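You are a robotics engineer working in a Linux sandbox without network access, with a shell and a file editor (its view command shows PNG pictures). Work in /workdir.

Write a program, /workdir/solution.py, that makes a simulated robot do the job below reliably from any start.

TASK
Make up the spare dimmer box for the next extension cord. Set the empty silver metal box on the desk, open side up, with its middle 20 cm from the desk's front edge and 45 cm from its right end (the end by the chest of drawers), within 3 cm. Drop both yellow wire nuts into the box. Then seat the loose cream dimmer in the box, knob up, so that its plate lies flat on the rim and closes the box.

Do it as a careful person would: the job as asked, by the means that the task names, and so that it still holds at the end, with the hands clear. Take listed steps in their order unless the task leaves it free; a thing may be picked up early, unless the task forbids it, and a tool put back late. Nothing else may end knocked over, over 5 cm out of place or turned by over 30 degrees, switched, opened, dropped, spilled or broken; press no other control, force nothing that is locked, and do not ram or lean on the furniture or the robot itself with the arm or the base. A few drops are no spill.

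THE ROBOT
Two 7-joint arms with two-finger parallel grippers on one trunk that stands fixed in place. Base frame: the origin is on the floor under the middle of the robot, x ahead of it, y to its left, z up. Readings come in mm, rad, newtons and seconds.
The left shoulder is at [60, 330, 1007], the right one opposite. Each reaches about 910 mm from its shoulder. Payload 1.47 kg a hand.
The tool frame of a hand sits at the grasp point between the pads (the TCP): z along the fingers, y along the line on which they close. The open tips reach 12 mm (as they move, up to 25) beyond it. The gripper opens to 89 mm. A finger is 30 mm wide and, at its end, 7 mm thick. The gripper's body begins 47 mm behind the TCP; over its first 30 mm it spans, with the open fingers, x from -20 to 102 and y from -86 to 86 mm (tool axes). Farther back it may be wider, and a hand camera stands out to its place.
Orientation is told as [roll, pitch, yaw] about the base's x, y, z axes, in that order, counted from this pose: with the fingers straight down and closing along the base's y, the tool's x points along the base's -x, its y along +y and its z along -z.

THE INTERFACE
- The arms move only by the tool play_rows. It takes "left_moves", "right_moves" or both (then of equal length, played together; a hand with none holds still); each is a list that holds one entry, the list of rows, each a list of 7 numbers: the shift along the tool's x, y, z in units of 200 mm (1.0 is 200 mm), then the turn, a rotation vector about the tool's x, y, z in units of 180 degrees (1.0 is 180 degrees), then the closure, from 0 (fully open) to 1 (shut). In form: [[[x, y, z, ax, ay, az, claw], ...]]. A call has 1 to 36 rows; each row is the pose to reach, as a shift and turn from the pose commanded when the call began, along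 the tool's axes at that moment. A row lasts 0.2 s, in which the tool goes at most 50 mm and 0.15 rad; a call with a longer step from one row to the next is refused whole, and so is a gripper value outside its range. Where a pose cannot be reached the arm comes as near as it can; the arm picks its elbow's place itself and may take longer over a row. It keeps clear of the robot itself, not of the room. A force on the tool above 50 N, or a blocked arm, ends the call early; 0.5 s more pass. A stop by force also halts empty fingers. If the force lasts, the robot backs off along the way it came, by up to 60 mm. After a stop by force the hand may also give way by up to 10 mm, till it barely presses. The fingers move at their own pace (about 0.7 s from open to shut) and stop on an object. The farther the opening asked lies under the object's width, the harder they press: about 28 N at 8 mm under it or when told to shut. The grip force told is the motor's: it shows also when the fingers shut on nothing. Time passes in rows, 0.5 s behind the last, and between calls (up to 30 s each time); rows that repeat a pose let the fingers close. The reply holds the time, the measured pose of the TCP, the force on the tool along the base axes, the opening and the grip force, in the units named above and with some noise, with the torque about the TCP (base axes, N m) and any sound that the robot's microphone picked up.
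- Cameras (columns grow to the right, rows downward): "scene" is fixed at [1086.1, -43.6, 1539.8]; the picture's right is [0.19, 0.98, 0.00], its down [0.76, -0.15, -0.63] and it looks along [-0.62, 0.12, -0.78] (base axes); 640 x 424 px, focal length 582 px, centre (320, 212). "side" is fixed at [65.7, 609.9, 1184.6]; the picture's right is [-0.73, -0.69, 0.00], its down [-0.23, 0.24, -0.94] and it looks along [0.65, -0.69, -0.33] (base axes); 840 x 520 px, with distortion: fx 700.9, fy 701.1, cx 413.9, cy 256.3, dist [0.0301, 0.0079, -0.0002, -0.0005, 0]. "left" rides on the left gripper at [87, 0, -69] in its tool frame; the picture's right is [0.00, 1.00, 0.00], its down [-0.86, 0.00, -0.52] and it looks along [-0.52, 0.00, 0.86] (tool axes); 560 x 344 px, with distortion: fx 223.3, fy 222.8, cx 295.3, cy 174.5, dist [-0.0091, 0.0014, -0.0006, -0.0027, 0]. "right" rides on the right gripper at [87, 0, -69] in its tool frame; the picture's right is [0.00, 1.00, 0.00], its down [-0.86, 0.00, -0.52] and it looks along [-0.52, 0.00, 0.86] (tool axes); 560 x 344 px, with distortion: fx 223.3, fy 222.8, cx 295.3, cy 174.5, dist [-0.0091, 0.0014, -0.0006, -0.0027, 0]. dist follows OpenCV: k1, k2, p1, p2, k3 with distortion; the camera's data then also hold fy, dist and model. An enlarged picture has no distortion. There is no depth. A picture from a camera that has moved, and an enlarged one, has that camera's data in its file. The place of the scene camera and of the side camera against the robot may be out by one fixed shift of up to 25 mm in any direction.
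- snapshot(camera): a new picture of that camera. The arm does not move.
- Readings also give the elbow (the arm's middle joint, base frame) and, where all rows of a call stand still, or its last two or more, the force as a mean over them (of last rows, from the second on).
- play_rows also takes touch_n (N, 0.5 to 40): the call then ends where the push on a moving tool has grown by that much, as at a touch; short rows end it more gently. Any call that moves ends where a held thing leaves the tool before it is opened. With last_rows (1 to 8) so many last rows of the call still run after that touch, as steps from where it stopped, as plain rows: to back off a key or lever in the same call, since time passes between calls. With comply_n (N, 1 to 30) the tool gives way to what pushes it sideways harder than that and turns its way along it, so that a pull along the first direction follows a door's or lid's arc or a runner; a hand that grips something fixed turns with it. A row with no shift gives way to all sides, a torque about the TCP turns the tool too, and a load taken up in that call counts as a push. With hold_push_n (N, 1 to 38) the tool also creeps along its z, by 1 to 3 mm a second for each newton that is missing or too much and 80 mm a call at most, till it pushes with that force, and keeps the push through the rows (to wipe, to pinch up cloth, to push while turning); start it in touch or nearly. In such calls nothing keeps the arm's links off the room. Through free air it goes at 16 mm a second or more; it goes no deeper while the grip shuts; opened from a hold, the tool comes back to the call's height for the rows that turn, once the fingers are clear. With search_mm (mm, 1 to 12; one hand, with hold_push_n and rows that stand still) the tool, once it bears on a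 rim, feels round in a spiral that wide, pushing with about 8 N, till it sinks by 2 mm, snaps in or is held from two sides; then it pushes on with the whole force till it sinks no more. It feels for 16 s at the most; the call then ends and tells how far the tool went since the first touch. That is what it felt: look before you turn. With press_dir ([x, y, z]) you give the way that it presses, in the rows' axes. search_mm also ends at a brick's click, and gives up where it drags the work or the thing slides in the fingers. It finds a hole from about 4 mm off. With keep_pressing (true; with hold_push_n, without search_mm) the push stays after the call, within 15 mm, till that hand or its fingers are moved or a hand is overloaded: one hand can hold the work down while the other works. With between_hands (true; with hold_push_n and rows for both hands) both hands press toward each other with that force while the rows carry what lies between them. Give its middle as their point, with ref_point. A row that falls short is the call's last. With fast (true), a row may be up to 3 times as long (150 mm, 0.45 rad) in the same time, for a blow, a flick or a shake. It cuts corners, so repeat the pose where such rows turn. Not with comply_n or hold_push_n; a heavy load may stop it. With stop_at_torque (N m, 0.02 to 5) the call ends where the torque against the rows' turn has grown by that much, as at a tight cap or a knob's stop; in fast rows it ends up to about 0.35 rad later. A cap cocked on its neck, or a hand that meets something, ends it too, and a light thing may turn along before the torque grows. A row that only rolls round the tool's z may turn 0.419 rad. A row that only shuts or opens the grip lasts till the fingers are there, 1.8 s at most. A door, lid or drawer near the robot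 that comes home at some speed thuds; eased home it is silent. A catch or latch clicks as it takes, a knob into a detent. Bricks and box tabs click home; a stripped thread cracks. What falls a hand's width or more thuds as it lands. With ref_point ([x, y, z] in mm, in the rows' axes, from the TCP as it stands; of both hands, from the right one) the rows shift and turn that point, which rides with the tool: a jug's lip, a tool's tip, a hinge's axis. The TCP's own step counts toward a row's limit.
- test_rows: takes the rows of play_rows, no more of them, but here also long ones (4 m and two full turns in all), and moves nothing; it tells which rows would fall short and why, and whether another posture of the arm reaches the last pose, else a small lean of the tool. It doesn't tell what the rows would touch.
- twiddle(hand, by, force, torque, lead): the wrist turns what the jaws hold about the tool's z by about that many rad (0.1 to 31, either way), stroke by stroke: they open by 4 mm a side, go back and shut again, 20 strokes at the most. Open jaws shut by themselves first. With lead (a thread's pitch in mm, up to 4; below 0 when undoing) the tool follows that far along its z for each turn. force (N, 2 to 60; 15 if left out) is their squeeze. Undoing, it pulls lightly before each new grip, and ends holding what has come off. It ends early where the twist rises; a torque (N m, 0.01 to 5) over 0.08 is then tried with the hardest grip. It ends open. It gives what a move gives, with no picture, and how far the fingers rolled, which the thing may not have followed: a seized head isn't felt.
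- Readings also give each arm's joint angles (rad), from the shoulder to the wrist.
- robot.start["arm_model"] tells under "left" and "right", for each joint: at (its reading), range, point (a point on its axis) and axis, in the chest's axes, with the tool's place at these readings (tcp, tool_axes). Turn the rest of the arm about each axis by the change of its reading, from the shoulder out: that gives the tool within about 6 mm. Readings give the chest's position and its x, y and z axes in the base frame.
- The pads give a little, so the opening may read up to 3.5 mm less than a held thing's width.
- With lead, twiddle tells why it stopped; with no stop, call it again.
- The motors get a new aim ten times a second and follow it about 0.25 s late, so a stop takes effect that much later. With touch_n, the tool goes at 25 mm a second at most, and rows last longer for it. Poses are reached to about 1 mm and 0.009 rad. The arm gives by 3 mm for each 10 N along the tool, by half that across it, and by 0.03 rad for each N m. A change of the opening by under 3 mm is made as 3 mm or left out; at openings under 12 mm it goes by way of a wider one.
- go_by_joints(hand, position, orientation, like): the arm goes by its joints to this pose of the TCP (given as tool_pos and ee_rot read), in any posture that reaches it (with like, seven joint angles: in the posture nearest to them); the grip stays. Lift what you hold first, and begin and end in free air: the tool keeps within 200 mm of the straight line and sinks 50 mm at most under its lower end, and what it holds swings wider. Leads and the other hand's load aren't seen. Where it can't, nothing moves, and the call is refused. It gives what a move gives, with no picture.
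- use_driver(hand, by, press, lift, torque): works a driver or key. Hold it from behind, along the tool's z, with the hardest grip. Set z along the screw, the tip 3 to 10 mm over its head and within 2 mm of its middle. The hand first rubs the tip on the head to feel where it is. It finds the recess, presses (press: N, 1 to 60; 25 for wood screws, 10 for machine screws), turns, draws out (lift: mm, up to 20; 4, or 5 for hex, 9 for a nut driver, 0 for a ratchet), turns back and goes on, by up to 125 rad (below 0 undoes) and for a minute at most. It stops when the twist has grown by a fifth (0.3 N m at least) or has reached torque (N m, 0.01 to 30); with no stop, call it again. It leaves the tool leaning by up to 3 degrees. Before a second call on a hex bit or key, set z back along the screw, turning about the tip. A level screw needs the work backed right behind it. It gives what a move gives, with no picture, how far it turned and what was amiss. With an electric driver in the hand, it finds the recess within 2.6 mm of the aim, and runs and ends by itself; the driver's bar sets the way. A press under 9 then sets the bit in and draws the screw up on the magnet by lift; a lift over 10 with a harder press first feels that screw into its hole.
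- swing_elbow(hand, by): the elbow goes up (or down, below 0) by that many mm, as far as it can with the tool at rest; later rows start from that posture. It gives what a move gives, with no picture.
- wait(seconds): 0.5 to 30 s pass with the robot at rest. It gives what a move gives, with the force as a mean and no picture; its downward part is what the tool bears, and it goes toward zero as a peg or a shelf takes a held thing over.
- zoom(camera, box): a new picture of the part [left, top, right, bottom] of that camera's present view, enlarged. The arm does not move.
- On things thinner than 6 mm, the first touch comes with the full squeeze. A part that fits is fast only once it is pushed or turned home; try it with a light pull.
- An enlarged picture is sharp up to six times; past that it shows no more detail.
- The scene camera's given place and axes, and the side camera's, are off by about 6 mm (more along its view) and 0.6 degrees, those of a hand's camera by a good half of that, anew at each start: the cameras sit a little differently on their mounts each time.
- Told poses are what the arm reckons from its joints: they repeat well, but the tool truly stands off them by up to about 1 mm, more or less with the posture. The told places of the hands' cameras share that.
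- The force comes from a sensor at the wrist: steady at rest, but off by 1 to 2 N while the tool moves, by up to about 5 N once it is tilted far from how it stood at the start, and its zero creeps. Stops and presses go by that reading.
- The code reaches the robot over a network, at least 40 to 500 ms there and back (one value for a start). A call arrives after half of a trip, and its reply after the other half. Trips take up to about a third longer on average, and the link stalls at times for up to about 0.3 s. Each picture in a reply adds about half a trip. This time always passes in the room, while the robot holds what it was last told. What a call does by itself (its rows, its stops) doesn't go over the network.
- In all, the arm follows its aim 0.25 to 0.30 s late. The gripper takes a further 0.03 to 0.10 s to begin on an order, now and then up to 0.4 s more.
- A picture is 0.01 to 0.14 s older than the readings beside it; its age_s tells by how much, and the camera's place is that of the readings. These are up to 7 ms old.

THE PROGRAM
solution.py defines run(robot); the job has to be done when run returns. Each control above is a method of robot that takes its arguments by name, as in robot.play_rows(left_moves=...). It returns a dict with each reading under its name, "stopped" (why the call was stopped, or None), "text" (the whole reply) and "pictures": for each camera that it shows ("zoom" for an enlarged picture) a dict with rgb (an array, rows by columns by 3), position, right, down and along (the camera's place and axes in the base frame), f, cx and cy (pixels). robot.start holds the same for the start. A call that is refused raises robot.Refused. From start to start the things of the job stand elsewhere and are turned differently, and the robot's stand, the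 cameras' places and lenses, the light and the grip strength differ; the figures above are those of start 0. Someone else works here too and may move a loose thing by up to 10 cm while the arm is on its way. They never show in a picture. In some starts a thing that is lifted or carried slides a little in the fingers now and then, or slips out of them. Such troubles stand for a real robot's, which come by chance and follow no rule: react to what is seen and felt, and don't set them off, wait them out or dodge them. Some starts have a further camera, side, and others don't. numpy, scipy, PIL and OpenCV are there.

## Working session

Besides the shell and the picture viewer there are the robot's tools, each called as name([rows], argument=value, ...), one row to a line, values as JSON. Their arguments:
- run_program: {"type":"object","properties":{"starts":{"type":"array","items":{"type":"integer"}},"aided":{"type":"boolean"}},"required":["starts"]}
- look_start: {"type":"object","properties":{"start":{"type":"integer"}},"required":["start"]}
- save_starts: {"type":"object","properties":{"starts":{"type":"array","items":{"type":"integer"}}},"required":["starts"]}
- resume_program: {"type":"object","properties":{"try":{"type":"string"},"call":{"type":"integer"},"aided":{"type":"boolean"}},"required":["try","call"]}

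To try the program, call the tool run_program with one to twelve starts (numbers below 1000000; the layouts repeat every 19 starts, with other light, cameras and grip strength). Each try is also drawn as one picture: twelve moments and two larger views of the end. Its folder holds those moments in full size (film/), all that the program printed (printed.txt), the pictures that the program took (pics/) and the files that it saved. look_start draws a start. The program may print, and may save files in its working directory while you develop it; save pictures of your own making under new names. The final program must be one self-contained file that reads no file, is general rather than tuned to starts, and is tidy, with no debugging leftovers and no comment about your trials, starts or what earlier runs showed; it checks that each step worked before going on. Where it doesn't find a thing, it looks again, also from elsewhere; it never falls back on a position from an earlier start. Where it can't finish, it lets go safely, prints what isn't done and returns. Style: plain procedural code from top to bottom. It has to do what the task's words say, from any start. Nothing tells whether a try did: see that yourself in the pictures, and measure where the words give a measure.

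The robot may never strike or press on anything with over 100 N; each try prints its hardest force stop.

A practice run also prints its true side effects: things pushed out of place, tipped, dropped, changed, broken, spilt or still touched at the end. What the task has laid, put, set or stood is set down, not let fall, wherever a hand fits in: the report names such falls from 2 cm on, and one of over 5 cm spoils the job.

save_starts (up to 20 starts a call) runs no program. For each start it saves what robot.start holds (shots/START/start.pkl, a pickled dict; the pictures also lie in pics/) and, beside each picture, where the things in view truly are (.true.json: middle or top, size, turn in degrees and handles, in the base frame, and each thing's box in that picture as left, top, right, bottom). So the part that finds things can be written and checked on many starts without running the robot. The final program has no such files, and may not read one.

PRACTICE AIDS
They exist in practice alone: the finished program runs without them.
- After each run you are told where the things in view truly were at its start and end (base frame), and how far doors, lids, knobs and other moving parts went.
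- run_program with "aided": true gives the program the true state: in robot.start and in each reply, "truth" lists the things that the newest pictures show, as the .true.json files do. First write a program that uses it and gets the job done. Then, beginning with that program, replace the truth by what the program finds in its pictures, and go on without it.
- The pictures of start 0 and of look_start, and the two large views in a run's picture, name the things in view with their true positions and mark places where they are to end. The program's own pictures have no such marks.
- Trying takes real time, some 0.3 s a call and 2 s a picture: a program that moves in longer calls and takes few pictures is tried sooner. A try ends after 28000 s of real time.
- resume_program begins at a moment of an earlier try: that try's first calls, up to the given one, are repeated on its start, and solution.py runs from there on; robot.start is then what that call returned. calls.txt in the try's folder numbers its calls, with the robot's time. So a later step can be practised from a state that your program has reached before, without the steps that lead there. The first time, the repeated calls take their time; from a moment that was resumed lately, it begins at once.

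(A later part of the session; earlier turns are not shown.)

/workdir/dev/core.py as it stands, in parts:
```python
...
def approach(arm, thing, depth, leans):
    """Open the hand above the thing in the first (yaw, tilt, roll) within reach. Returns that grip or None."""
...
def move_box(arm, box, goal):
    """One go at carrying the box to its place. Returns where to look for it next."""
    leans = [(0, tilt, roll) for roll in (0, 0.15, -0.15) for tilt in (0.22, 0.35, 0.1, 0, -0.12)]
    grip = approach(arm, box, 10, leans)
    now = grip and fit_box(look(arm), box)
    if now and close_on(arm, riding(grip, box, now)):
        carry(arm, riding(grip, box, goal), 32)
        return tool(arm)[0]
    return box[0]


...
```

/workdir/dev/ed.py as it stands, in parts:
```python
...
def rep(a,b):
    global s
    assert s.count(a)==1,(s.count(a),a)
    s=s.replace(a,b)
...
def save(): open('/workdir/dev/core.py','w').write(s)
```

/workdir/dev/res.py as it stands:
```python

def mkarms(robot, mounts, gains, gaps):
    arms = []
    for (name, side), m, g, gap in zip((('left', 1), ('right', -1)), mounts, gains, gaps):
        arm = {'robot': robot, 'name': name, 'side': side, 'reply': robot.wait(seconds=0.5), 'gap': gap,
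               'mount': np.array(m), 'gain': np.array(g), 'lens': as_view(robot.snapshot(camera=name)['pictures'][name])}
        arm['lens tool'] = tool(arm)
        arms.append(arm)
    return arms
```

```bash
cd /workdir && cat dev/f1.py; cat dev/hooks.py; cat lg.sh fl.sh; cat dev/ed.py; diff <(cat dev/core.py dev/hooks.py dev/layouts.py dev/f1.py) solution.py | head
```

```text
_F = {0: -105, 1: -80, 4: -70, 6: -50, 9: -20, 16: 0, 17: -42, 2: -10}
_B = {3: (0, 0), 13: (35, 0), 12: (0, 20), 18: (10, 30), 10: (50, 25), 5: (0, 44)}
_put = put_dimmer_in; _N = [0, 0]
def put_dimmer_in(arm, hold, box):
    _N[0] += 1
    if _N[0] > 1 or _layout() not in _F: return _put(arm, hold, box)
    f = _F[_layout()]
    way = [shifted(box, p) for p in ([-118, -80, 24], [-118, 0, 24], [min(f, -96), 0, 36], [f, 0, 36])]
    move(arm, raised(hold[0], 54), *[riding(*hold, w) for w in way], step=18)
    _pr('FAULT', f); move(arm, gap=OPEN); move(arm, shifted(tool(arm), [0, 0, -55]))
_seat = seat_dimmer; _M = [0]
def seat_dimmer(*a):
    _M[0] += 1
    if _M[0] > 4: raise GiveUp('dev limit')
    return _seat(*a)
_mb = move_box
def move_box(arm, box, goal):
    _N[1] += 1
    if _N[1] > 1 or _layout() not in _B: return _mb(arm, box, goal)
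    nut = max([t['centre'] for e in _LOG for t in e['truth'] if t['name'] == 'yellow wire nut'], key=lambda c: -apart(c, goal[0]))
    to = shifted(level(nut, RIM + 30, 0.4 * yaw_of(box)), [*_B[_layout()], 0])
    grip = approach(arm, box, 10, [(0, tilt, roll) for roll in (0, 0.15, -0.15) for tilt in (0.22, 0.35, 0.1, 0, -0.12)])
    now = fit_box(look(arm), box)
    if not now: _N[1] = 0; return box[0]
    close_on(arm, riding(grip, box, now))
    move(arm, raised(tool(arm), 32), riding(grip, box, to), step=22)
    _pr('FAULT box'); let_go(arm)
    return goal[0]

# ======================= dev hooks
import pickle as _pk, functools as _ft, sys as _sys, time as _time, traceback as _tb
np.set_printoptions(suppress=True, linewidth=220, precision=2)
_OUT = open('log.txt', 'w'); _LOG = []; _ARMS = {}
def _pr(*a): print(*a, file=_OUT, flush=True)
def _f(x):
    if isinstance(x, tuple) and len(x) == 2 and isinstance(x[1], np.ndarray) and x[1].shape == (3, 3):
        return f"<{x[0].round(1)} {np.degrees(Rot.from_matrix(x[1]).as_euler('xyz')).round(1)}>"
    if isinstance(x, dict): return x.get('name', 'view')
    if isinstance(x, (tuple, list)): return '(' + ', '.join(map(_f, x)) + ')'
    if isinstance(x, (float, np.floating)): return f'{x:.2f}'
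    return str(x)
def _wrap(name):
    f = globals()[name]
    def g(*a, **k):
        r = f(*a, **k); _pr('  =', name, _f(r)); return r
    globals()[name] = g
for _n in 'desk_in spot fit_edges clamp_in lead_contrast nut_near nuts_in_box close_on pick_nut leads_stick_out settle_dimmer plate_by_corners knob_shows lift_off tip_back lay_flat bring_nearer both_nuts_show in_place'.split(): _wrap(_n)
_move, _look, _run = move, look, run
def move(arm, *fr, **k):
    ok = _move(arm, *fr, **k); r = arm['reply']; h = arm['name']; _ARMS[h] = arm
    ex = [(x[:25], str(r[x])[:160]) for x in r if x not in arm['robot'].start and 'mean' not in x and 'allow' not in x and 'stopped' not in x]
    _pr(_sys._getframe(1).f_code.co_name, h[0], 'OK' if ok else 'NOT', 't', r['t'], coordinates(arm, tool(arm)), 'e', (tool(arm)[0] - fr[-1][0]).round(1) if fr else '', 'F', r[h + '_force'], r[h + '_ft_torque'] if r['stopped'] else '', 'o', r[h + '_opening'], (r['stopped'] or '')[-70:], ex or '', 'Q', np.round(r[h + '_joint angles'], 1).tolist(), 'E', [int(x) for x in r[h + '_elbow']])
    return ok
def look(arm, *a):
    v = _look(arm, *a); tag = _sys._getframe(1).f_code.co_name; T = _Z[0].get('truth') or []
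    _LOG.append(dict(tag=tag, hand=arm['name'], pic=_Z[0]['pictures']['zoom'], mount=arm['mount'], gain=arm['gain'], truth=T, tool=tool(arm)))
    _pr(' LOOK', len(_LOG) - 1, tag, [(t['name'][:3], [int(c) for c in t['centre']], int(t['yaw']), t['tilt']) for t in T if t['name'] in ('galvanized metal box', 'cream dimmer', 'yellow wire nut')])
    return v
_Z = [None]
class _Proxy:
    def __init__(s, r): s._r = r
    def __getattr__(s, n): return getattr(s._r, n)
    def zoom(s, **k):
        _Z[0] = s._r.zoom(**k); return _Z[0]
def run(robot):
    try:
        _run(_Proxy(robot))
    except Exception:
        _pr(_tb.format_exc()); raise
    finally:
        _pr('MOUNT', [(h, a['mount']) for h, a in _ARMS.items()], 'cpu', _time.process_time())
        _pk.dump(_LOG, open('log.pkl', 'wb'))
#!/bin/bash
# compact log view: lg.sh run from to
sed -e 's/ommanded pose now lies on the row.s line, as far along as the tool got/TOUCH/' -e 's/  */ /g' -e "s/'//g" runs/$1/log.txt | grep -v -e '= spot' -e 'plate_by_corners' -e 'knob_shows True' -e '= clamp_in' -e '^hover . OK' -e '= in_place True' | cat -n | sed -e 's/^ *//' -e 's/\t/ /' | sed -n "${2:-1},${3:-100000}p" | cut -c1-${W:-210}
#!/bin/bash
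n=$(./lg.sh $1 | grep -n FAULT | head -1 | cut -d: -f1); W=260 ./lg.sh $1 $((n+${2:-0})) $((n+${3:-30})) | sed -e 's/(yel[^)]*), //g' | cut -c1-150
s=open('/workdir/dev/core.py').read()
def rep(a,b):
    global s
    assert s.count(a)==1,(s.count(a),a)
    s=s.replace(a,b)
def repfn(name,new):
    global s
    i=s.index('def '+name+'('); j=s.find('\n\n\n',i)
    s=s[:i]+new.strip('\n')+(s[j:] if j>0 else '\n')
def delfn(name):
    global s
    i=s.index('def '+name+'('); j=s.index('\n\n\n',i)
    s=s[:i]+s[j+3:]
def save(): open('/workdir/dev/core.py','w').write(s)
```

run_program(starts=[0,1,4,6,9,16,17,2,3,13,12,18], aided=true)

```text
start 0: the program ran to its end; ended at 232 s after 133 calls; force stops 0; side effects: none; picture: runs/025_start0/film.png
truly, at the start (base frame, mm): galvanized metal box middle [682.0, 225.0, 780.0], turned -90.0 degrees; desk front strip top [600.0, 450.0, 760.0], turned -90.0 degrees; yellow wire nut middle [677.0, 327.0, 769.0], turned -146.0 degrees; yellow wire nut middle [467.0, -262.0, 769.0], turned 0.0 degrees; cream dimmer middle [652.0, -223.0, 773.0], turned -171.0 degrees; clamp strap middle [682.0, 166.0, 785.0], slid to 0.1 (shut 2.0, open 0.0); cream dimmer knob middle [652.0, -223.0, 794.0], turned to 0.0 degrees (shut 0.0, open 300.0); spare dimmer lead middle [722.0, -201.0, 762.0]; spare dimmer lead middle [725.0, -222.0, 762.0]
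truly, at the end (base frame, mm): galvanized metal box middle [667.0, 28.0, 780.0], turned -1.0 degrees; desk front strip top [600.0, 450.0, 760.0], turned -90.0 degrees; yellow wire nut middle [691.0, 38.0, 772.0], turned -150.0 degrees; yellow wire nut middle [691.0, 18.0, 772.0], turned -2.0 degrees; cream dimmer middle [659.0, 28.0, 793.0], turned -1.0 degrees; second plate screw middle [618.0, 29.0, 806.0], turned to 0.0 degrees (shut 1080.0, open 0.0); cream dimmer knob middle [659.0, 28.0, 814.0], turned to 0.0 degrees (shut 0.0, open 300.0); spare dimmer lead middle [630.0, 49.0, 772.0]
truly, parts that move: clamp strap slides from 2 (shut) to 0 (open) mm: 0.1 at the start, 0.1 to 0.1 on the way, 0.1 at the end; cream dimmer knob turns from 0 (shut) to 300 (open) degrees: 0 at the start, 0 to 0 on the way, 0 at the end; first plate screw turns from 1080 (shut) to 0 (open) degrees: -0 at the start, -0 to -0 on the way, -0 at the end; second plate screw turns from 1080 (shut) to 0 (open) degrees: -0 at the start, -0 to -0 on the way, 0 at the end; near clamp screw turns from 720 (shut) to 0 (open) degrees: -0 at the start, -0 to -0 on the way, 0 at the end; far clamp screw turns from 720 (shut) to 0 (open) degrees: -0 at the start, -0 to -0 on the way, 0 at the end; wire stripper handle turns from 0 (shut) to 18 (open) degrees: 0 at the start, 0 to 0 on the way, 0 at the end; spinner wheel turns from 0 (shut) to 360 (open) degrees: -0 at the start, -0 to -0 on the way, -0 at the end
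Done: the box is in its place, with both wire nuts in it and the dimmer seated.

start 1: the program ran to its end; ended at 241 s after 134 calls; force stops 0; side effects: none; picture: runs/025_start1/film.png
truly, at the start (base frame, mm): galvanized metal box middle [570.0, 327.0, 780.0], turned -90.0 degrees; desk front strip top [550.0, 400.0, 760.0], turned -90.0 degrees; yellow wire nut middle [438.0, 42.0, 769.0], turned 113.0 degrees; yellow wire nut middle [565.0, 98.0, 769.0], turned -9.0 degrees; cream dimmer middle [635.0, -387.0, 773.0], turned -77.0 degrees; near clamp screw middle [559.0, 268.0, 787.0], turned to -0.0 degrees (shut 720.0, open 0.0); clamp strap middle [570.0, 268.0, 785.0], slid to 0.1 (shut 2.0, open 0.0); far clamp screw middle [582.0, 268.0, 787.0], turned to -0.0 degrees (shut 720.0, open 0.0)
truly, at the end (base frame, mm): galvanized metal box middle [617.0, -18.0, 780.0], turned -2.0 degrees; desk front strip top [550.0, 400.0, 760.0], turned -90.0 degrees; yellow wire nut middle [632.0, -26.0, 772.0], turned 101.0 degrees; yellow wire nut middle [634.0, -3.0, 772.0], turned -21.0 degrees; cream dimmer middle [610.0, -19.0, 794.0], turned -2.0 degrees; second plate screw middle [568.0, -17.0, 806.0], turned to 0.0 degrees (shut 1080.0, open 0.0); cream dimmer knob middle [610.0, -19.0, 815.0], turned to 0.0 degrees (shut 0.0, open 300.0); spare dimmer lead middle [578.0, -38.0, 772.0]
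truly, parts that move: near clamp screw turns from 720 (shut) to 0 (open) degrees: -0 at the start, -0 to -0 on the way, 0 at the end; clamp strap slides from 2 (shut) to 0 (open) mm: 0.1 at the start, 0.1 to 0.1 on the way, 0.1 at the end; far clamp screw turns from 720 (shut) to 0 (open) degrees: -0 at the start, -0 to -0 on the way, 0 at the end; cream dimmer knob turns from 0 (shut) to 300 (open) degrees: 0 at the start, 0 to 0 on the way, 0 at the end; second plate screw turns from 1080 (shut) to 0 (open) degrees: -0 at the start, -0 to -0 on the way, 0 at the end; first plate screw turns from 1080 (shut) to 0 (open) degrees: -0 at the start, -0 to -0 on the way, 0 at the end; wire stripper handle turns from 0 (shut) to 18 (open) degrees: 0 at the start, 0 to 0 on the way, 0 at the end
Done: the box is in its place, with both wire nuts in it and the dimmer seated.

start 4: the program ran to its end; ended at 188 s after 121 calls; force stops 0; side effects: none; picture: runs/025_start4/film.png
truly, at the start (base frame, mm): galvanized metal box middle [640.0, 383.0, 780.0], turned -90.0 degrees; desk front strip top [600.0, 350.0, 760.0], turned -90.0 degrees; yellow wire nut middle [517.0, -41.0, 769.0], turned 115.0 degrees; yellow wire nut middle [504.0, -3.0, 769.0], turned -40.0 degrees; cream dimmer middle [657.0, -375.0, 773.0], turned 6.0 degrees; clamp strap middle [640.0, 324.0, 785.0], slid to 0.1 (shut 2.0, open 0.0)
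truly, at the end (base frame, mm): galvanized metal box middle [662.0, -64.0, 780.0], turned 0.0 degrees; desk front strip top [600.0, 350.0, 760.0], turned -90.0 degrees; yellow wire nut middle [685.0, -72.0, 772.0], turned 112.0 degrees; yellow wire nut middle [686.0, -53.0, 772.0], turned -52.0 degrees; cream dimmer middle [655.0, -65.0, 793.0], turned 0.0 degrees; second plate screw middle [614.0, -65.0, 806.0], turned to -0.0 degrees (shut 1080.0, open 0.0); cream dimmer knob middle [655.0, -65.0, 814.0], turned to 0.0 degrees (shut 0.0, open 300.0); spare dimmer lead middle [625.0, -85.0, 772.0]
truly, parts that move: clamp strap slides from 2 (shut) to 0 (open) mm: 0.1 at the start, 0.1 to 0.1 on the way, 0.1 at the end; cream dimmer knob turns from 0 (shut) to 300 (open) degrees: 0 at the start, 0 to 0 on the way, 0 at the end; second plate screw turns from 1080 (shut) to 0 (open) degrees: -0 at the start, -0 to -0 on the way, -0 at the end; first plate screw turns from 1080 (shut) to 0 (open) degrees: -0 at the start, -0 to -0 on the way, -0 at the end; wire stripper handle turns from 0 (shut) to 18 (open) degrees: 0 at the start, 0 to 0 on the way, 0 at the end; near clamp screw turns from 720 (shut) to 0 (open) degrees: -0 at the start, -0 to -0 on the way, 0 at the end; far clamp screw turns from 720 (shut) to 0 (open) degrees: -0 at the start, -0 to -0 on the way, 0 at the end; near clamp screw turns from 720 (shut) to 0 (open) degrees: -0 at the start, -0 to -0 on the way, 0 at the end
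Done: the box is in its place, with both wire nuts in it and the dimmer seated.

start 6: the program ran to its end; ended at 200 s after 126 calls; force stops 0; side effects: none; picture: runs/025_start6/film.png
truly, at the start (base frame, mm): galvanized metal box middle [705.0, 344.0, 780.0], turned -90.0 degrees; desk front strip top [600.0, 350.0, 760.0], turned -90.0 degrees; yellow wire nut middle [502.0, 261.0, 769.0], turned 18.0 degrees; yellow wire nut middle [550.0, -39.0, 769.0], turned 43.0 degrees; cream dimmer middle [604.0, -220.0, 773.0], turned -41.0 degrees; spare dimmer lead middle [542.0, -181.0, 762.0]; spare dimmer lead middle [556.0, -165.0, 762.0]; cream dimmer knob middle [604.0, -220.0, 794.0], turned to 0.0 degrees (shut 0.0, open 300.0); first plate screw middle [635.0, -247.0, 786.0], turned to -0.0 degrees (shut 1080.0, open 0.0)
truly, at the end (base frame, mm): galvanized metal box middle [668.0, -66.0, 780.0], turned 1.0 degrees; desk front strip top [600.0, 350.0, 760.0], turned -90.0 degrees; yellow wire nut middle [693.0, -56.0, 772.0], turned 18.0 degrees; yellow wire nut middle [692.0, -75.0, 772.0], turned 45.0 degrees; cream dimmer middle [661.0, -66.0, 793.0], turned 0.0 degrees; second plate screw middle [619.0, -67.0, 806.0], turned to -0.0 degrees (shut 1080.0, open 0.0); cream dimmer knob middle [661.0, -66.0, 814.0], turned to 0.0 degrees (shut 0.0, open 300.0); spare dimmer lead middle [631.0, -88.0, 772.0]
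truly, parts that move: cream dimmer knob turns from 0 (shut) to 300 (open) degrees: 0 at the start, 0 to 0 on the way, 0 at the end; first plate screw turns from 1080 (shut) to 0 (open) degrees: -0 at the start, -0 to -0 on the way, 0 at the end; second plate screw turns from 1080 (shut) to 0 (open) degrees: -0 at the start, -0 to -0 on the way, -0 at the end; near clamp screw turns from 720 (shut) to 0 (open) degrees: -0 at the start, -0 to -0 on the way, 0 at the end; clamp strap slides from 2 (shut) to 0 (open) mm: 0.1 at the start, 0.1 to 0.1 on the way, 0.1 at the end; far clamp screw turns from 720 (shut) to 0 (open) degrees: -0 at the start, -0 to -0 on the way, 0 at the end; near clamp screw turns from 720 (shut) to 0 (open) degrees: -0 at the start, -0 to -0 on the way, -0 at the end; near clamp screw turns from 720 (shut) to 0 (open) degrees: 0 at the start, 0 to 0 on the way, 0 at the end
Done: the box is in its place, with both wire nuts in it and the dimmer seated.

start 9: the program ran to its end; ended at 283 s after 176 calls; force stops 0; side effects: none; picture: runs/025_start9/film.png
truly, at the start (base frame, mm): galvanized metal box middle [657.0, 190.0, 780.0], turned -90.0 degrees; desk front strip top [600.0, 400.0, 760.0], turned -90.0 degrees; yellow wire nut middle [522.0, 144.0, 769.0], turned 19.0 degrees; yellow wire nut middle [472.0, -330.0, 769.0], turned -7.0 degrees; cream dimmer middle [582.0, -389.0, 773.0], turned -27.0 degrees; spare dimmer lead middle [522.0, -347.0, 762.0]; second plate screw middle [545.0, -370.0, 786.0], turned to -0.0 degrees (shut 1080.0, open 0.0); spare dimmer lead middle [512.0, -365.0, 762.0]; cream dimmer knob middle [582.0, -389.0, 794.0], turned to 0.0 degrees (shut 0.0, open 300.0);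 first plate screw middle [619.0, -408.0, 786.0], turned to -0.0 degrees (shut 1080.0, open 0.0); near clamp screw middle [646.0, 131.0, 787.0], turned to -0.0 degrees (shut 720.0, open 0.0); clamp strap middle [657.0, 131.0, 785.0], slid to 0.1 (shut 2.0, open 0.0); short screwdriver middle [790.0, -218.0, 769.0], turned -82.0 degrees; far clamp screw middle [669.0, 131.0, 787.0], turned to -0.0 degrees (shut 720.0, open 0.0)
truly, at the end (base frame, mm): galvanized metal box middle [663.0, -16.0, 780.0], turned -1.0 degrees; desk front strip top [600.0, 400.0, 760.0], turned -90.0 degrees; yellow wire nut middle [685.0, -6.0, 772.0], turned 13.0 degrees; yellow wire nut middle [688.0, -25.0, 772.0], turned -14.0 degrees; cream dimmer middle [655.0, -16.0, 793.0], turned -1.0 degrees; second plate screw middle [614.0, -15.0, 806.0], turned to 0.0 degrees (shut 1080.0, open 0.0)
truly, parts that move: second plate screw turns from 1080 (shut) to 0 (open) degrees: -0 at the start, -0 to -0 on the way, 0 at the end; cream dimmer knob turns from 0 (shut) to 300 (open) degrees: 0 at the start, 0 to 0 on the way, 0 at the end; first plate screw turns from 1080 (shut) to 0 (open) degrees: -0 at the start, -0 to -0 on the way, 0 at the end; near clamp screw turns from 720 (shut) to 0 (open) degrees: -0 at the start, -0 to -0 on the way, 0 at the end; clamp strap slides from 2 (shut) to 0 (open) mm: 0.1 at the start, 0.1 to 0.1 on the way, 0.1 at the end; far clamp screw turns from 720 (shut) to 0 (open) degrees: -0 at the start, -0 to -0 on the way, 0 at the end
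Done: the box is in its place, with both wire nuts in it and the dimmer seated.

start 16: the program ran to its end; ended at 219 s after 132 calls; force stops 0; side effects: none; picture: runs/025_start16/film.png
truly, at the start (base frame, mm): galvanized metal box middle [736.0, 269.0, 780.0], turned -90.0 degrees; desk front strip top [650.0, 450.0, 760.0], turned -90.0 degrees; yellow wire nut middle [558.0, 4.0, 769.0], turned -27.0 degrees; yellow wire nut middle [519.0, 182.0, 769.0], turned -38.0 degrees; cream dimmer middle [618.0, -153.0, 773.0], turned 43.0 degrees; second plate screw middle [588.0, -181.0, 786.0], turned to -0.0 degrees (shut 1080.0, open 0.0); cream dimmer knob middle [618.0, -153.0, 794.0], turned to 0.0 degrees (shut 0.0, open 300.0); spare dimmer lead middle [558.0, -195.0, 762.0]; spare dimmer lead middle [572.0, -210.0, 762.0]; first plate screw middle [648.0, -125.0, 786.0], turned to -0.0 degrees (shut 1080.0, open 0.0)
truly, at the end (base frame, mm): galvanized metal box middle [713.0, 32.0, 780.0], turned 0.0 degrees; desk front strip top [650.0, 450.0, 760.0], turned -90.0 degrees; yellow wire nut middle [737.0, 23.0, 772.0], turned -23.0 degrees; yellow wire nut middle [737.0, 43.0, 772.0], turned -42.0 degrees; cream dimmer middle [706.0, 32.0, 793.0], turned 0.0 degrees
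truly, parts that move: second plate screw turns from 1080 (shut) to 0 (open) degrees: -0 at the start, -0 to -0 on the way, -0 at the end; cream dimmer knob turns from 0 (shut) to 300 (open) degrees: 0 at the start, 0 to 0 on the way, 0 at the end; first plate screw turns from 1080 (shut) to 0 (open) degrees: -0 at the start, -0 to -0 on the way, 0 at the end; near clamp screw turns from 720 (shut) to 0 (open) degrees: -0 at the start, -0 to -0 on the way, 0 at the end; clamp strap slides from 2 (shut) to 0 (open) mm: 0.1 at the start, 0.1 to 0.1 on the way, 0.1 at the end; far clamp screw turns from 720 (shut) to 0 (open) degrees: -0 at the start, -0 to -0 on the way, 0 at the end; wire stripper handle turns from 0 (shut) to 18 (open) degrees: 0 at the start, 0 to 0 on the way, 0 at the end
Done: the box is in its place, with both wire nuts in it and the dimmer seated.

start 17: the program ran to its end; ended at 284 s after 175 calls; force stops 0; side effects: none; picture: runs/025_start17/film.png
truly, at the start (base frame, mm): galvanized metal box middle [600.0, 311.0, 780.0], turned -90.0 degrees; desk front strip top [550.0, 450.0, 760.0], turned -90.0 degrees; yellow wire nut middle [430.0, 142.0, 769.0], turned -107.0 degrees; yellow wire nut middle [488.0, -15.0, 769.0], turned -142.0 degrees; cream dimmer middle [575.0, -228.0, 773.0], turned -15.0 degrees; cream dimmer knob middle [575.0, -228.0, 794.0], turned to 0.0 degrees (shut 0.0, open 300.0); near clamp screw middle [589.0, 252.0, 787.0], turned to -0.0 degrees (shut 720.0, open 0.0); spare dimmer lead middle [507.0, -199.0, 762.0]; clamp strap middle [600.0, 252.0, 785.0], slid to 0.1 (shut 2.0, open 0.0); far clamp screw middle [612.0, 252.0, 787.0], turned to -0.0 degrees (shut 720.0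, open 0.0); spare dimmer lead middle [502.0, -219.0, 762.0]; short screwdriver middle [740.0, -168.0, 769.0], turned -82.0 degrees; string light bundle middle [796.0, 38.0, 782.0], turned -78.0 degrees
truly, at the end (base frame, mm): galvanized metal box middle [614.0, 36.0, 780.0], turned 0.0 degrees; desk front strip top [550.0, 450.0, 760.0], turned -90.0 degrees; yellow wire nut middle [637.0, 46.0, 772.0], turned -115.0 degrees; yellow wire nut middle [637.0, 27.0, 772.0], turned -140.0 degrees; cream dimmer middle [607.0, 36.0, 793.0], turned 0.0 degrees; second plate screw middle [565.0, 36.0, 806.0], turned to 0.0 degrees (shut 1080.0, open 0.0); cream dimmer knob middle [607.0, 36.0, 814.0], turned to 0.0 degrees (shut 0.0, open 300.0); spare dimmer lead middle [580.0, 55.0, 775.0]; first plate screw middle [648.0, 36.0, 806.0], turned to -0.0 degrees (shut 1080.0, open 0.0)
truly, parts that move: cream dimmer knob turns from 0 (shut) to 300 (open) degrees: 0 at the start, 0 to 0 on the way, 0 at the end; near clamp screw turns from 720 (shut) to 0 (open) degrees: -0 at the start, -0 to -0 on the way, 0 at the end; clamp strap slides from 2 (shut) to 0 (open) mm: 0.1 at the start, 0.1 to 0.1 on the way, 0.1 at the end; far clamp screw turns from 720 (shut) to 0 (open) degrees: -0 at the start, -0 to -0 on the way, 0 at the end; first plate screw turns from 1080 (shut) to 0 (open) degrees: -0 at the start, -0 to -0 on the way, -0 at the end; second plate screw turns from 1080 (shut) to 0 (open) degrees: -0 at the start, -0 to -0 on the way, 0 at the end; wire stripper handle turns from 0 (shut) to 18 (open) degrees: 0 at the start, 0 to 0 on the way, 0 at the end
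Done: the box is in its place, with both wire nuts in it and the dimmer seated.

start 2: the program ran to its end; ended at 273 s after 164 calls; force stops 0; side effects: none; picture: runs/025_start2/film.png
truly, at the start (base frame, mm): galvanized metal box middle [700.0, 213.0, 780.0], turned -90.0 degrees; desk front strip top [600.0, 350.0, 760.0], turned -90.0 degrees; yellow wire nut middle [525.0, -26.0, 769.0], turned 124.0 degrees; yellow wire nut middle [479.0, -7.0, 769.0], turned -81.0 degrees; cream dimmer middle [620.0, -431.0, 773.0], turned 41.0 degrees; cream dimmer knob middle [620.0, -431.0, 794.0], turned to 0.0 degrees (shut 0.0, open 300.0); spare dimmer lead middle [558.0, -471.0, 762.0]
truly, at the end (base frame, mm): galvanized metal box middle [668.0, -65.0, 780.0], turned 0.0 degrees; desk front strip top [600.0, 350.0, 760.0], turned -90.0 degrees; yellow wire nut middle [693.0, -74.0, 772.0], turned 151.0 degrees; yellow wire nut middle [688.0, -56.0, 768.0], turned -109.0 degrees; cream dimmer middle [661.0, -65.0, 793.0], turned 0.0 degrees; second plate screw middle [620.0, -65.0, 806.0], turned to 0.0 degrees (shut 1080.0, open 0.0); cream dimmer knob middle [661.0, -65.0, 814.0], turned to 0.0 degrees (shut 0.0, open 300.0)
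truly, parts that move: cream dimmer knob turns from 0 (shut) to 300 (open) degrees: 0 at the start, 0 to 0 on the way, 0 at the end; clamp strap slides from 2 (shut) to 0 (open) mm: 0.1 at the start, 0.1 to 0.1 on the way, 0.1 at the end; first plate screw turns from 1080 (shut) to 0 (open) degrees: -0 at the start, -0 to -0 on the way, 0 at the end; second plate screw turns from 1080 (shut) to 0 (open) degrees: -0 at the start, -0 to -0 on the way, 0 at the end; near clamp screw turns from 720 (shut) to 0 (open) degrees: -0 at the start, -0 to -0 on the way, 0 at the end; far clamp screw turns from 720 (shut) to 0 (open) degrees: -0 at the start, -0 to -0 on the way, 0 at the end; wire stripper handle turns from 0 (shut) to 18 (open) degrees: 0 at the start, 0 to 0 on the way, 0 at the end
Done: the box is in its place, with both wire nuts in it and the dimmer seated.

start 3: the program ran to its end; ended at 242 s after 156 calls; force stops 0; side effects: none; picture: runs/025_start3/film.png
truly, at the start (base frame, mm): galvanized metal box middle [563.0, 323.0, 780.0], turned -90.0 degrees; desk front strip top [550.0, 450.0, 760.0], turned -90.0 degrees; yellow wire nut middle [667.0, 139.0, 769.0], turned -48.0 degrees; yellow wire nut middle [447.0, -249.0, 769.0], turned 70.0 degrees; cream dimmer middle [650.0, -321.0, 773.0], turned 97.0 degrees; near clamp screw middle [552.0, 264.0, 787.0], turned to -0.0 degrees (shut 720.0, open 0.0); clamp strap middle [563.0, 264.0, 785.0], slid to 0.1 (shut 2.0, open 0.0); far clamp screw middle [575.0, 264.0, 787.0], turned to -0.0 degrees (shut 720.0, open 0.0); cream dimmer knob middle [650.0, -321.0, 794.0], turned to 0.0 degrees (shut 0.0, open 300.0); short screwdriver middle [740.0, -168.0, 769.0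], turned -82.0 degrees; spare dimmer lead middle [648.0, -395.0, 762.0]; spare dimmer lead middle [669.0, -392.0, 762.0]
truly, at the end (base frame, mm): galvanized metal box middle [620.0, 33.0, 780.0], turned 0.0 degrees; desk front strip top [550.0, 450.0, 760.0], turned -90.0 degrees; yellow wire nut middle [646.0, 14.0, 768.0], turned 138.0 degrees; yellow wire nut middle [644.0, 42.0, 772.0], turned 72.0 degrees; cream dimmer middle [612.0, 32.0, 793.0], turned 0.0 degrees; second plate screw middle [571.0, 32.0, 806.0], turned to 0.0 degrees (shut 1080.0, open 0.0); cream dimmer knob middle [612.0, 32.0, 814.0], turned to 0.0 degrees (shut 0.0, open 300.0)
truly, parts that move: near clamp screw turns from 720 (shut) to 0 (open) degrees: -0 at the start, -0 to -0 on the way, 0 at the end; clamp strap slides from 2 (shut) to 0 (open) mm: 0.1 at the start, 0.1 to 0.1 on the way, 0.1 at the end; far clamp screw turns from 720 (shut) to 0 (open) degrees: -0 at the start, -0 to -0 on the way, 0 at the end; cream dimmer knob turns from 0 (shut) to 300 (open) degrees: 0 at the start, 0 to 0 on the way, 0 at the end; first plate screw turns from 1080 (shut) to 0 (open) degrees: -0 at the start, -0 to -0 on the way, -0 at the end; second plate screw turns from 1080 (shut) to 0 (open) degrees: -0 at the start, -0 to -0 on the way, 0 at the end; wire stripper handle turns from 0 (shut) to 18 (open) degrees: 0 at the start, 0 to 0 on the way, 0 at the end
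Done: the box is in its place, with both wire nuts in it and the dimmer seated.

start 13: the program ran to its end; ended at 106 s after 79 calls; force stops 0; side effects: none; picture: runs/025_start13/film.png
truly, at the start (base frame, mm): galvanized metal box middle [722.0, 193.0, 780.0], turned -90.0 degrees; desk front strip top [650.0, 400.0, 760.0], turned -90.0 degrees; yellow wire nut middle [698.0, 293.0, 769.0], turned -1.0 degrees; yellow wire nut middle [736.0, 91.0, 769.0], turned 24.0 degrees; cream dimmer middle [571.0, -285.0, 773.0], turned 126.0 degrees; first plate screw middle [547.0, -251.0, 786.0], turned to -0.0 degrees (shut 1080.0, open 0.0); cream dimmer knob middle [571.0, -285.0, 794.0], turned to 0.0 degrees (shut 0.0, open 300.0); second plate screw middle [595.0, -319.0, 786.0], turned to -0.0 degrees (shut 1080.0, open 0.0); spare dimmer lead middle [622.0, -338.0, 762.0]; spare dimmer lead middle [605.0, -350.0, 762.0]; near clamp screw middle [711.0, 134.0, 787.0], turned to -0.0 degrees (shut 720.0, open 0.0); clamp strap middle [722.0, 134.0, 785.0], slid to 0.1 (shut 2.0, open 0.0); far clamp screw middle [734.0, 134.0, 787.0], turned to -0.0 degrees (shut 720.0, open 0.0); short screwdriver middle [840.0, -218.0, 769.0], turned -82.0 degrees
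truly, at the end (base frame, mm): galvanized metal box middle [773.0, 64.0, 790.0], turned -39.0 degrees; desk front strip top [650.0, 400.0, 760.0], turned -90.0 degrees; yellow wire nut middle [698.0, 293.0, 769.0], turned -1.0 degrees; yellow wire nut middle [734.0, 92.0, 769.0], turned 23.0 degrees; cream dimmer middle [571.0, -285.0, 773.0], turned 126.0 degrees; cream dimmer knob middle [571.0, -285.0, 794.0], turned to 0.0 degrees (shut 0.0, open 300.0); first plate screw middle [547.0, -251.0, 786.0], turned to -0.0 degrees (shut 1080.0, open 0.0); second plate screw middle [595.0, -319.0, 786.0], turned to -0.0 degrees (shut 1080.0, open 0.0); spare dimmer lead middle [605.0, -350.0, 762.0]; spare dimmer lead middle [622.0, -338.0, 762.0]
truly, parts that move: first plate screw turns from 1080 (shut) to 0 (open) degrees: -0 at the start, -0 to -0 on the way, -0 at the end; cream dimmer knob turns from 0 (shut) to 300 (open) degrees: 0 at the start, 0 to 0 on the way, 0 at the end; second plate screw turns from 1080 (shut) to 0 (open) degrees: -0 at the start, -0 to -0 on the way, -0 at the end; near clamp screw turns from 720 (shut) to 0 (open) degrees: -0 at the start, -0 to -0 on the way, 0 at the end; clamp strap slides from 2 (shut) to 0 (open) mm: 0.1 at the start, 0.1 to 0.1 on the way, 0.1 at the end; far clamp screw turns from 720 (shut) to 0 (open) degrees: -0 at the start, -0 to -0 on the way, 0 at the end
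Stopped, as too many attempts failed. Not done: set the box in its place; drop both wire nuts into the box; seat the dimmer.

start 12: the program ran to its end; ended at 187 s after 108 calls; force stops 0; side effects: none; picture: runs/025_start12/film.png
truly, at the start (base frame, mm): galvanized metal box middle [743.0, 233.0, 780.0], turned -90.0 degrees; desk front strip top [650.0, 450.0, 760.0], turned -90.0 degrees; yellow wire nut middle [712.0, 131.0, 769.0], turned 157.0 degrees; yellow wire nut middle [517.0, 102.0, 769.0], turned -131.0 degrees; cream dimmer middle [738.0, -233.0, 773.0], turned 103.0 degrees
truly, at the end (base frame, mm): galvanized metal box middle [717.0, 32.0, 780.0], turned -1.0 degrees; desk front strip top [650.0, 450.0, 760.0], turned -90.0 degrees; yellow wire nut middle [741.0, 23.0, 772.0], turned -87.0 degrees; yellow wire nut middle [744.0, 44.0, 772.0], turned -137.0 degrees; cream dimmer middle [710.0, 32.0, 793.0], turned -1.0 degrees; second plate screw middle [669.0, 32.0, 806.0], turned to 0.0 degrees (shut 1080.0, open 0.0); cream dimmer knob middle [710.0, 32.0, 814.0], turned to 0.0 degrees (shut 0.0, open 300.0); spare dimmer lead middle [681.0, 52.0, 772.0]
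truly, parts that move: cream dimmer knob turns from 0 (shut) to 300 (open) degrees: 0 at the start, 0 to 0 on the way, 0 at the end; first plate screw turns from 1080 (shut) to 0 (open) degrees: -0 at the start, -0 to -0 on the way, -0 at the end; second plate screw turns from 1080 (shut) to 0 (open) degrees: -0 at the start, -0 to -0 on the way, 0 at the end; near clamp screw turns from 720 (shut) to 0 (open) degrees: -0 at the start, -0 to -0 on the way, 0 at the end; clamp strap slides from 2 (shut) to 0 (open) mm: 0.1 at the start, 0.1 to 0.1 on the way, 0.1 at the end; far clamp screw turns from 720 (shut) to 0 (open) degrees: -0 at the start, -0 to -0 on the way, 0 at the end
Done: the box is in its place, with both wire nuts in it and the dimmer seated.

start 18: the program ran to its end; ended at 166 s after 108 calls; force stops 0; side effects: none; picture: runs/025_start18/film.png
truly, at the start (base frame, mm): galvanized metal box middle [680.0, 352.0, 780.0], turned -90.0 degrees; desk front strip top [650.0, 400.0, 760.0], turned -90.0 degrees; yellow wire nut middle [530.0, 115.0, 769.0], turned -45.0 degrees; yellow wire nut middle [645.0, 71.0, 769.0], turned -61.0 degrees; cream dimmer middle [569.0, -149.0, 773.0], turned -96.0 degrees; cream dimmer knob middle [569.0, -149.0, 794.0], turned to 0.0 degrees (shut 0.0, open 300.0); clamp strap middle [680.0, 293.0, 785.0], slid to 0.1 (shut 2.0, open 0.0); spare dimmer lead middle [566.0, -76.0, 762.0]; spare dimmer lead middle [587.0, -78.0, 762.0]
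truly, at the end (base frame, mm): galvanized metal box middle [715.0, -17.0, 780.0], turned 0.0 degrees; desk front strip top [650.0, 400.0, 760.0], turned -90.0 degrees; yellow wire nut middle [740.0, -7.0, 772.0], turned -46.0 degrees; yellow wire nut middle [739.0, -26.0, 772.0], turned 170.0 degrees; cream dimmer middle [708.0, -17.0, 793.0], turned 0.0 degrees
truly, parts that move: cream dimmer knob turns from 0 (shut) to 300 (open) degrees: 0 at the start, 0 to 0 on the way, 0 at the end; clamp strap slides from 2 (shut) to 0 (open) mm: 0.1 at the start, 0.1 to 0.1 on the way, 0.1 at the end; first plate screw turns from 1080 (shut) to 0 (open) degrees: -0 at the start, -0 to -0 on the way, -0 at the end; second plate screw turns from 1080 (shut) to 0 (open) degrees: -0 at the start, -0 to -0 on the way, 0 at the end; near clamp screw turns from 720 (shut) to 0 (open) degrees: -0 at the start, -0 to -0 on the way, 0 at the end; far clamp screw turns from 720 (shut) to 0 (open) degrees: -0 at the start, -0 to -0 on the way, 0 at the end; wire stripper handle turns from 0 (shut) to 18 (open) degrees: 0 at the start, 0 to 0 on the way, 0 at the end; spinner wheel turns from 0 (shut) to 360 (open) degrees: -0 at the start, -0 to -0 on the way, -0 at the end
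Done: the box is in its place, with both wire nuts in it and the dimmer seated.
```

```bash
cd /workdir && ./fl.sh 025_start13 0 60 | grep -v fit_edges; ./fl.sh 025_start13 0 20 | grep fit_edges | tail -12
```

```text
33 FAULT box
34 let_go l OK t 50.4 [765.7 68.3 820.8 0. -0.22 -0.62] e F [-0.3, -0.3, 0.1] o 88.4 Q [0.1, 1.1, 0.4, 0.9, -0.4, 1.0, -0.1] E [337, 269, 1097]
35 let_go l OK t 52.0 [766.5 68.8 875.6 0. -0.22 -0.62] e [ 0.8 0.5 -0.2] F [0.0, -0.4, 0.0] o 88.4 Q [0.2, 1.1, 0.4, 0.8, -0.3, 1.1, -0.2] E [331, 26
36 reach l OK t 54.4 [653.4 -17. 872.5 -0. -0.4 0. ] e [ 0.7 1. -0.1] F [0.2, 0.0, -0.2] o 88.4 Q [0.4, 0.6, 0.2, 1.6, -0.6, 0.7, 0.9] E [253, 236, 12
37  LOOK 11 inspect_box [(gal, [773, 64, 790], -39, 11), (cre, [571, -285, 773], 126, 0)]
38 reach l OK t 56.7 [703.8 65.1 872.8 0. -0.4 -0. ] e [-0.9 -0.9 0.2] F [0.3, -0.3, -0.3] o 88.4 Q [0.2, 0.6, 0.2, 1.6, -0.5, 0.6, 0.8] E [268, 267, 
39  LOOK 12 inspect_box [(gal, [773, 64, 790], -39, 11), (cre, [571, -285, 773], 126, 0)]
50  = in_place False
51 reach l OK t 58.8 [717.1 66.5 872.3 0. -0.4 0. ] e [ 0.4 -0.1 -0.3] F [0.3, -0.2, 0.4] o 88.4 Q [0.2, 0.7, 0.2, 1.5, -0.5, 0.7, 0.7] E [276, 265, 1
52  LOOK 13 inspect_box [(gal, [773, 64, 790], -39, 11), (cre, [571, -285, 773], 126, 0)]
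63  = in_place False
64 reach l OK t 60.8 [717.1 66.6 872.4 0. -0.4 0. ] e [ 0.4 -0.2 -0.2] F [0.1, -0.4, 0.1] o 88.4 Q [0.2, 0.7, 0.2, 1.5, -0.5, 0.7, 0.7] E [276, 265, 1
65  LOOK 14 inspect_box [(gal, [773, 64, 790], -39, 11), (cre, [571, -285, 773], 126, 0)]
76  = in_place False
77 reach l OK t 63.0 [716.7 66.9 872.7 -0. -0.4 -0. ] e [-0. 0.2 0.1] F [-0.1, -0.2, 0.0] o 88.4 Q [0.2, 0.7, 0.2, 1.5, -0.5, 0.7, 0.7] E [275, 267, 1
78  LOOK 15 inspect_box [(gal, [773, 64, 790], -39, 11), (cre, [571, -285, 773], 126, 0)]
89  = in_place False
90 reach l OK t 65.1 [716.8 66.7 872.9 -0.01 -0.4 0.01] e [ 0.1 -0. 0.3] F [0.0, -0.1, -0.1] o 88.4 Q [0.2, 0.7, 0.2, 1.5, -0.5, 0.7, 0.7] E [275, 267
91  LOOK 16 inspect_box [(gal, [773, 64, 790], -39, 11), (cre, [571, -285, 773], 126, 0)]
40  = fit_edges (<[771.7 68.8 800.8] [ 0. 0. -42.1]>, 0.20)
41  = fit_edges (<[770. 66.6 810.6] [ 0.3 11.2 -38.9]>, 0.84)
42  = fit_edges (<[770. 66.6 810.6] [ 0.3 11.2 -38.9]>, 0.84)
43  = fit_edges (<[770. 66.6 810.6] [ 0.3 11.2 -38.9]>, 0.84)
44  = fit_edges (<[770. 66.6 810.6] [ 0.3 11.2 -38.9]>, 0.84)
45  = fit_edges (<[770. 66.6 810.6] [ 0.3 11.2 -38.9]>, 0.84)
46  = fit_edges (<[764.4 70.2 811.1] [-21.7 -15.5 -34.9]>, 0.20)
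47  = fit_edges (<[768.9 67.3 806.3] [ 1.5 22.3 -38.7]>, 0.04)
48  = fit_edges (<[769.1 65.5 809.8] [ 9.8 14.6 -39.2]>, 0.16)
49  = fit_edges (<[770.6 66.3 813.6] [-20.5 25.2 -41. ]>, 0.04)
53  = fit_edges (<[766.3 73.1 800.6] [ 0. -0. -41.3]>, 0.04)
```

```bash
cd /workdir/dev && cp core.py core_v3.py && python3 - <<'E'
from ed import *
rep("""    grip = approach(arm, box, 10, leans)
""","""    grip = approach(arm, box, 10, leans + [(0, 0.5, 0), (0, 0.65, 0)])
""")
save()
E
cd /workdir; awk 'length>120' dev/core.py; grep -n "FAULT\|let_go\|^ *[0-9]* .*50\.\|52\.0" runs/025_start13/calls.txt | head; sed -n 26,36p runs/025_start13/calls.txt | cut -c1-150; cat dev/mkres.py dev/r1.py
```

```text
29:29 50.4 s play_rows
30:30 52.0 s play_rows
26 44.7 s play_rows
27 46.1 s play_rows
28 49.2 s play_rows
29 50.4 s play_rows
30 52.0 s play_rows
31 54.4 s play_rows
32 54.7 s zoom
33 56.7 s play_rows
34 57.0 s zoom
35 58.8 s play_rows
36 59.0 s zoom
import pickle,sys,re,numpy as np
# usage: mkres.py body.py RUN... ; picks the run by the nearest true box place
T={}
for r in sys.argv[2:]:
    L=pickle.load(open('runs/'+r+'/log.pkl','rb'))
    d={e['hand']:(np.round(e['mount'],3).tolist(),np.round(e['gain'],3).tolist()) for e in L}
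    m=re.search(r'desk_in <\[([^\]]*)\] \[([^\]]*)\]',open('runs/'+r+'/log.txt').read())
    f=[t['top'][0]+t['top'][1]/1000 for e in L for t in e['truth'] if t['name']=='desk front strip'][0]
    T[round(float(f),2)]=([d['left'][0],d['right'][0]],[d['left'][1],d['right'][1]],[float(x) for x in m[1].split()],float(m[2].split()[2]))
src=open('dev/core.py').read()+open('dev/hooks.py').read()+open('dev/res.py').read()+f'''
_T={T}
def _setup(robot,gaps=(OPEN,OPEN)):
    f=[t['top'][0]+t['top'][1]/1000 for t in robot.snapshot(camera='scene')['truth'] if t['name']=='desk front strip'][0]
    M,G,p,a=_T[min(_T,key=lambda k:abs(k-f))]
    return mkarms(robot,M,G,gaps), level(p,DESK,np.radians(a))
'''+open(sys.argv[1]).read()
open('solution.py','w').write(src); print(list(T))
def _run(robot):
    arms,desk=_setup(robot); arm=arms[1]; _pr('FAULT')
    for _ in range(4):
        arm,box,view=find_box(arms,desk,arm,shifted(desk,GOAL)[0])
        arm,ok=seat_dimmer(arms,desk,box)
        if ok: print('ok'); break
```

```bash
cd /workdir && cat dev/core.py dev/hooks.py > solution.py && python3 -c "
print([(s,s%19) for s in range(2000,2024)])"
```

```text
[(2000, 5), (2001, 6), (2002, 7), (2003, 8), (2004, 9), (2005, 10), (2006, 11), (2007, 12), (2008, 13), (2009, 14), (2010, 15), (2011, 16), (2012, 17), (2013, 18), (2014, 0), (2015, 1), (2016, 2), (2017, 3), (2018, 4), (2019, 5), (2020, 6), (2021, 7), (2022, 8), (2023, 9)]
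```

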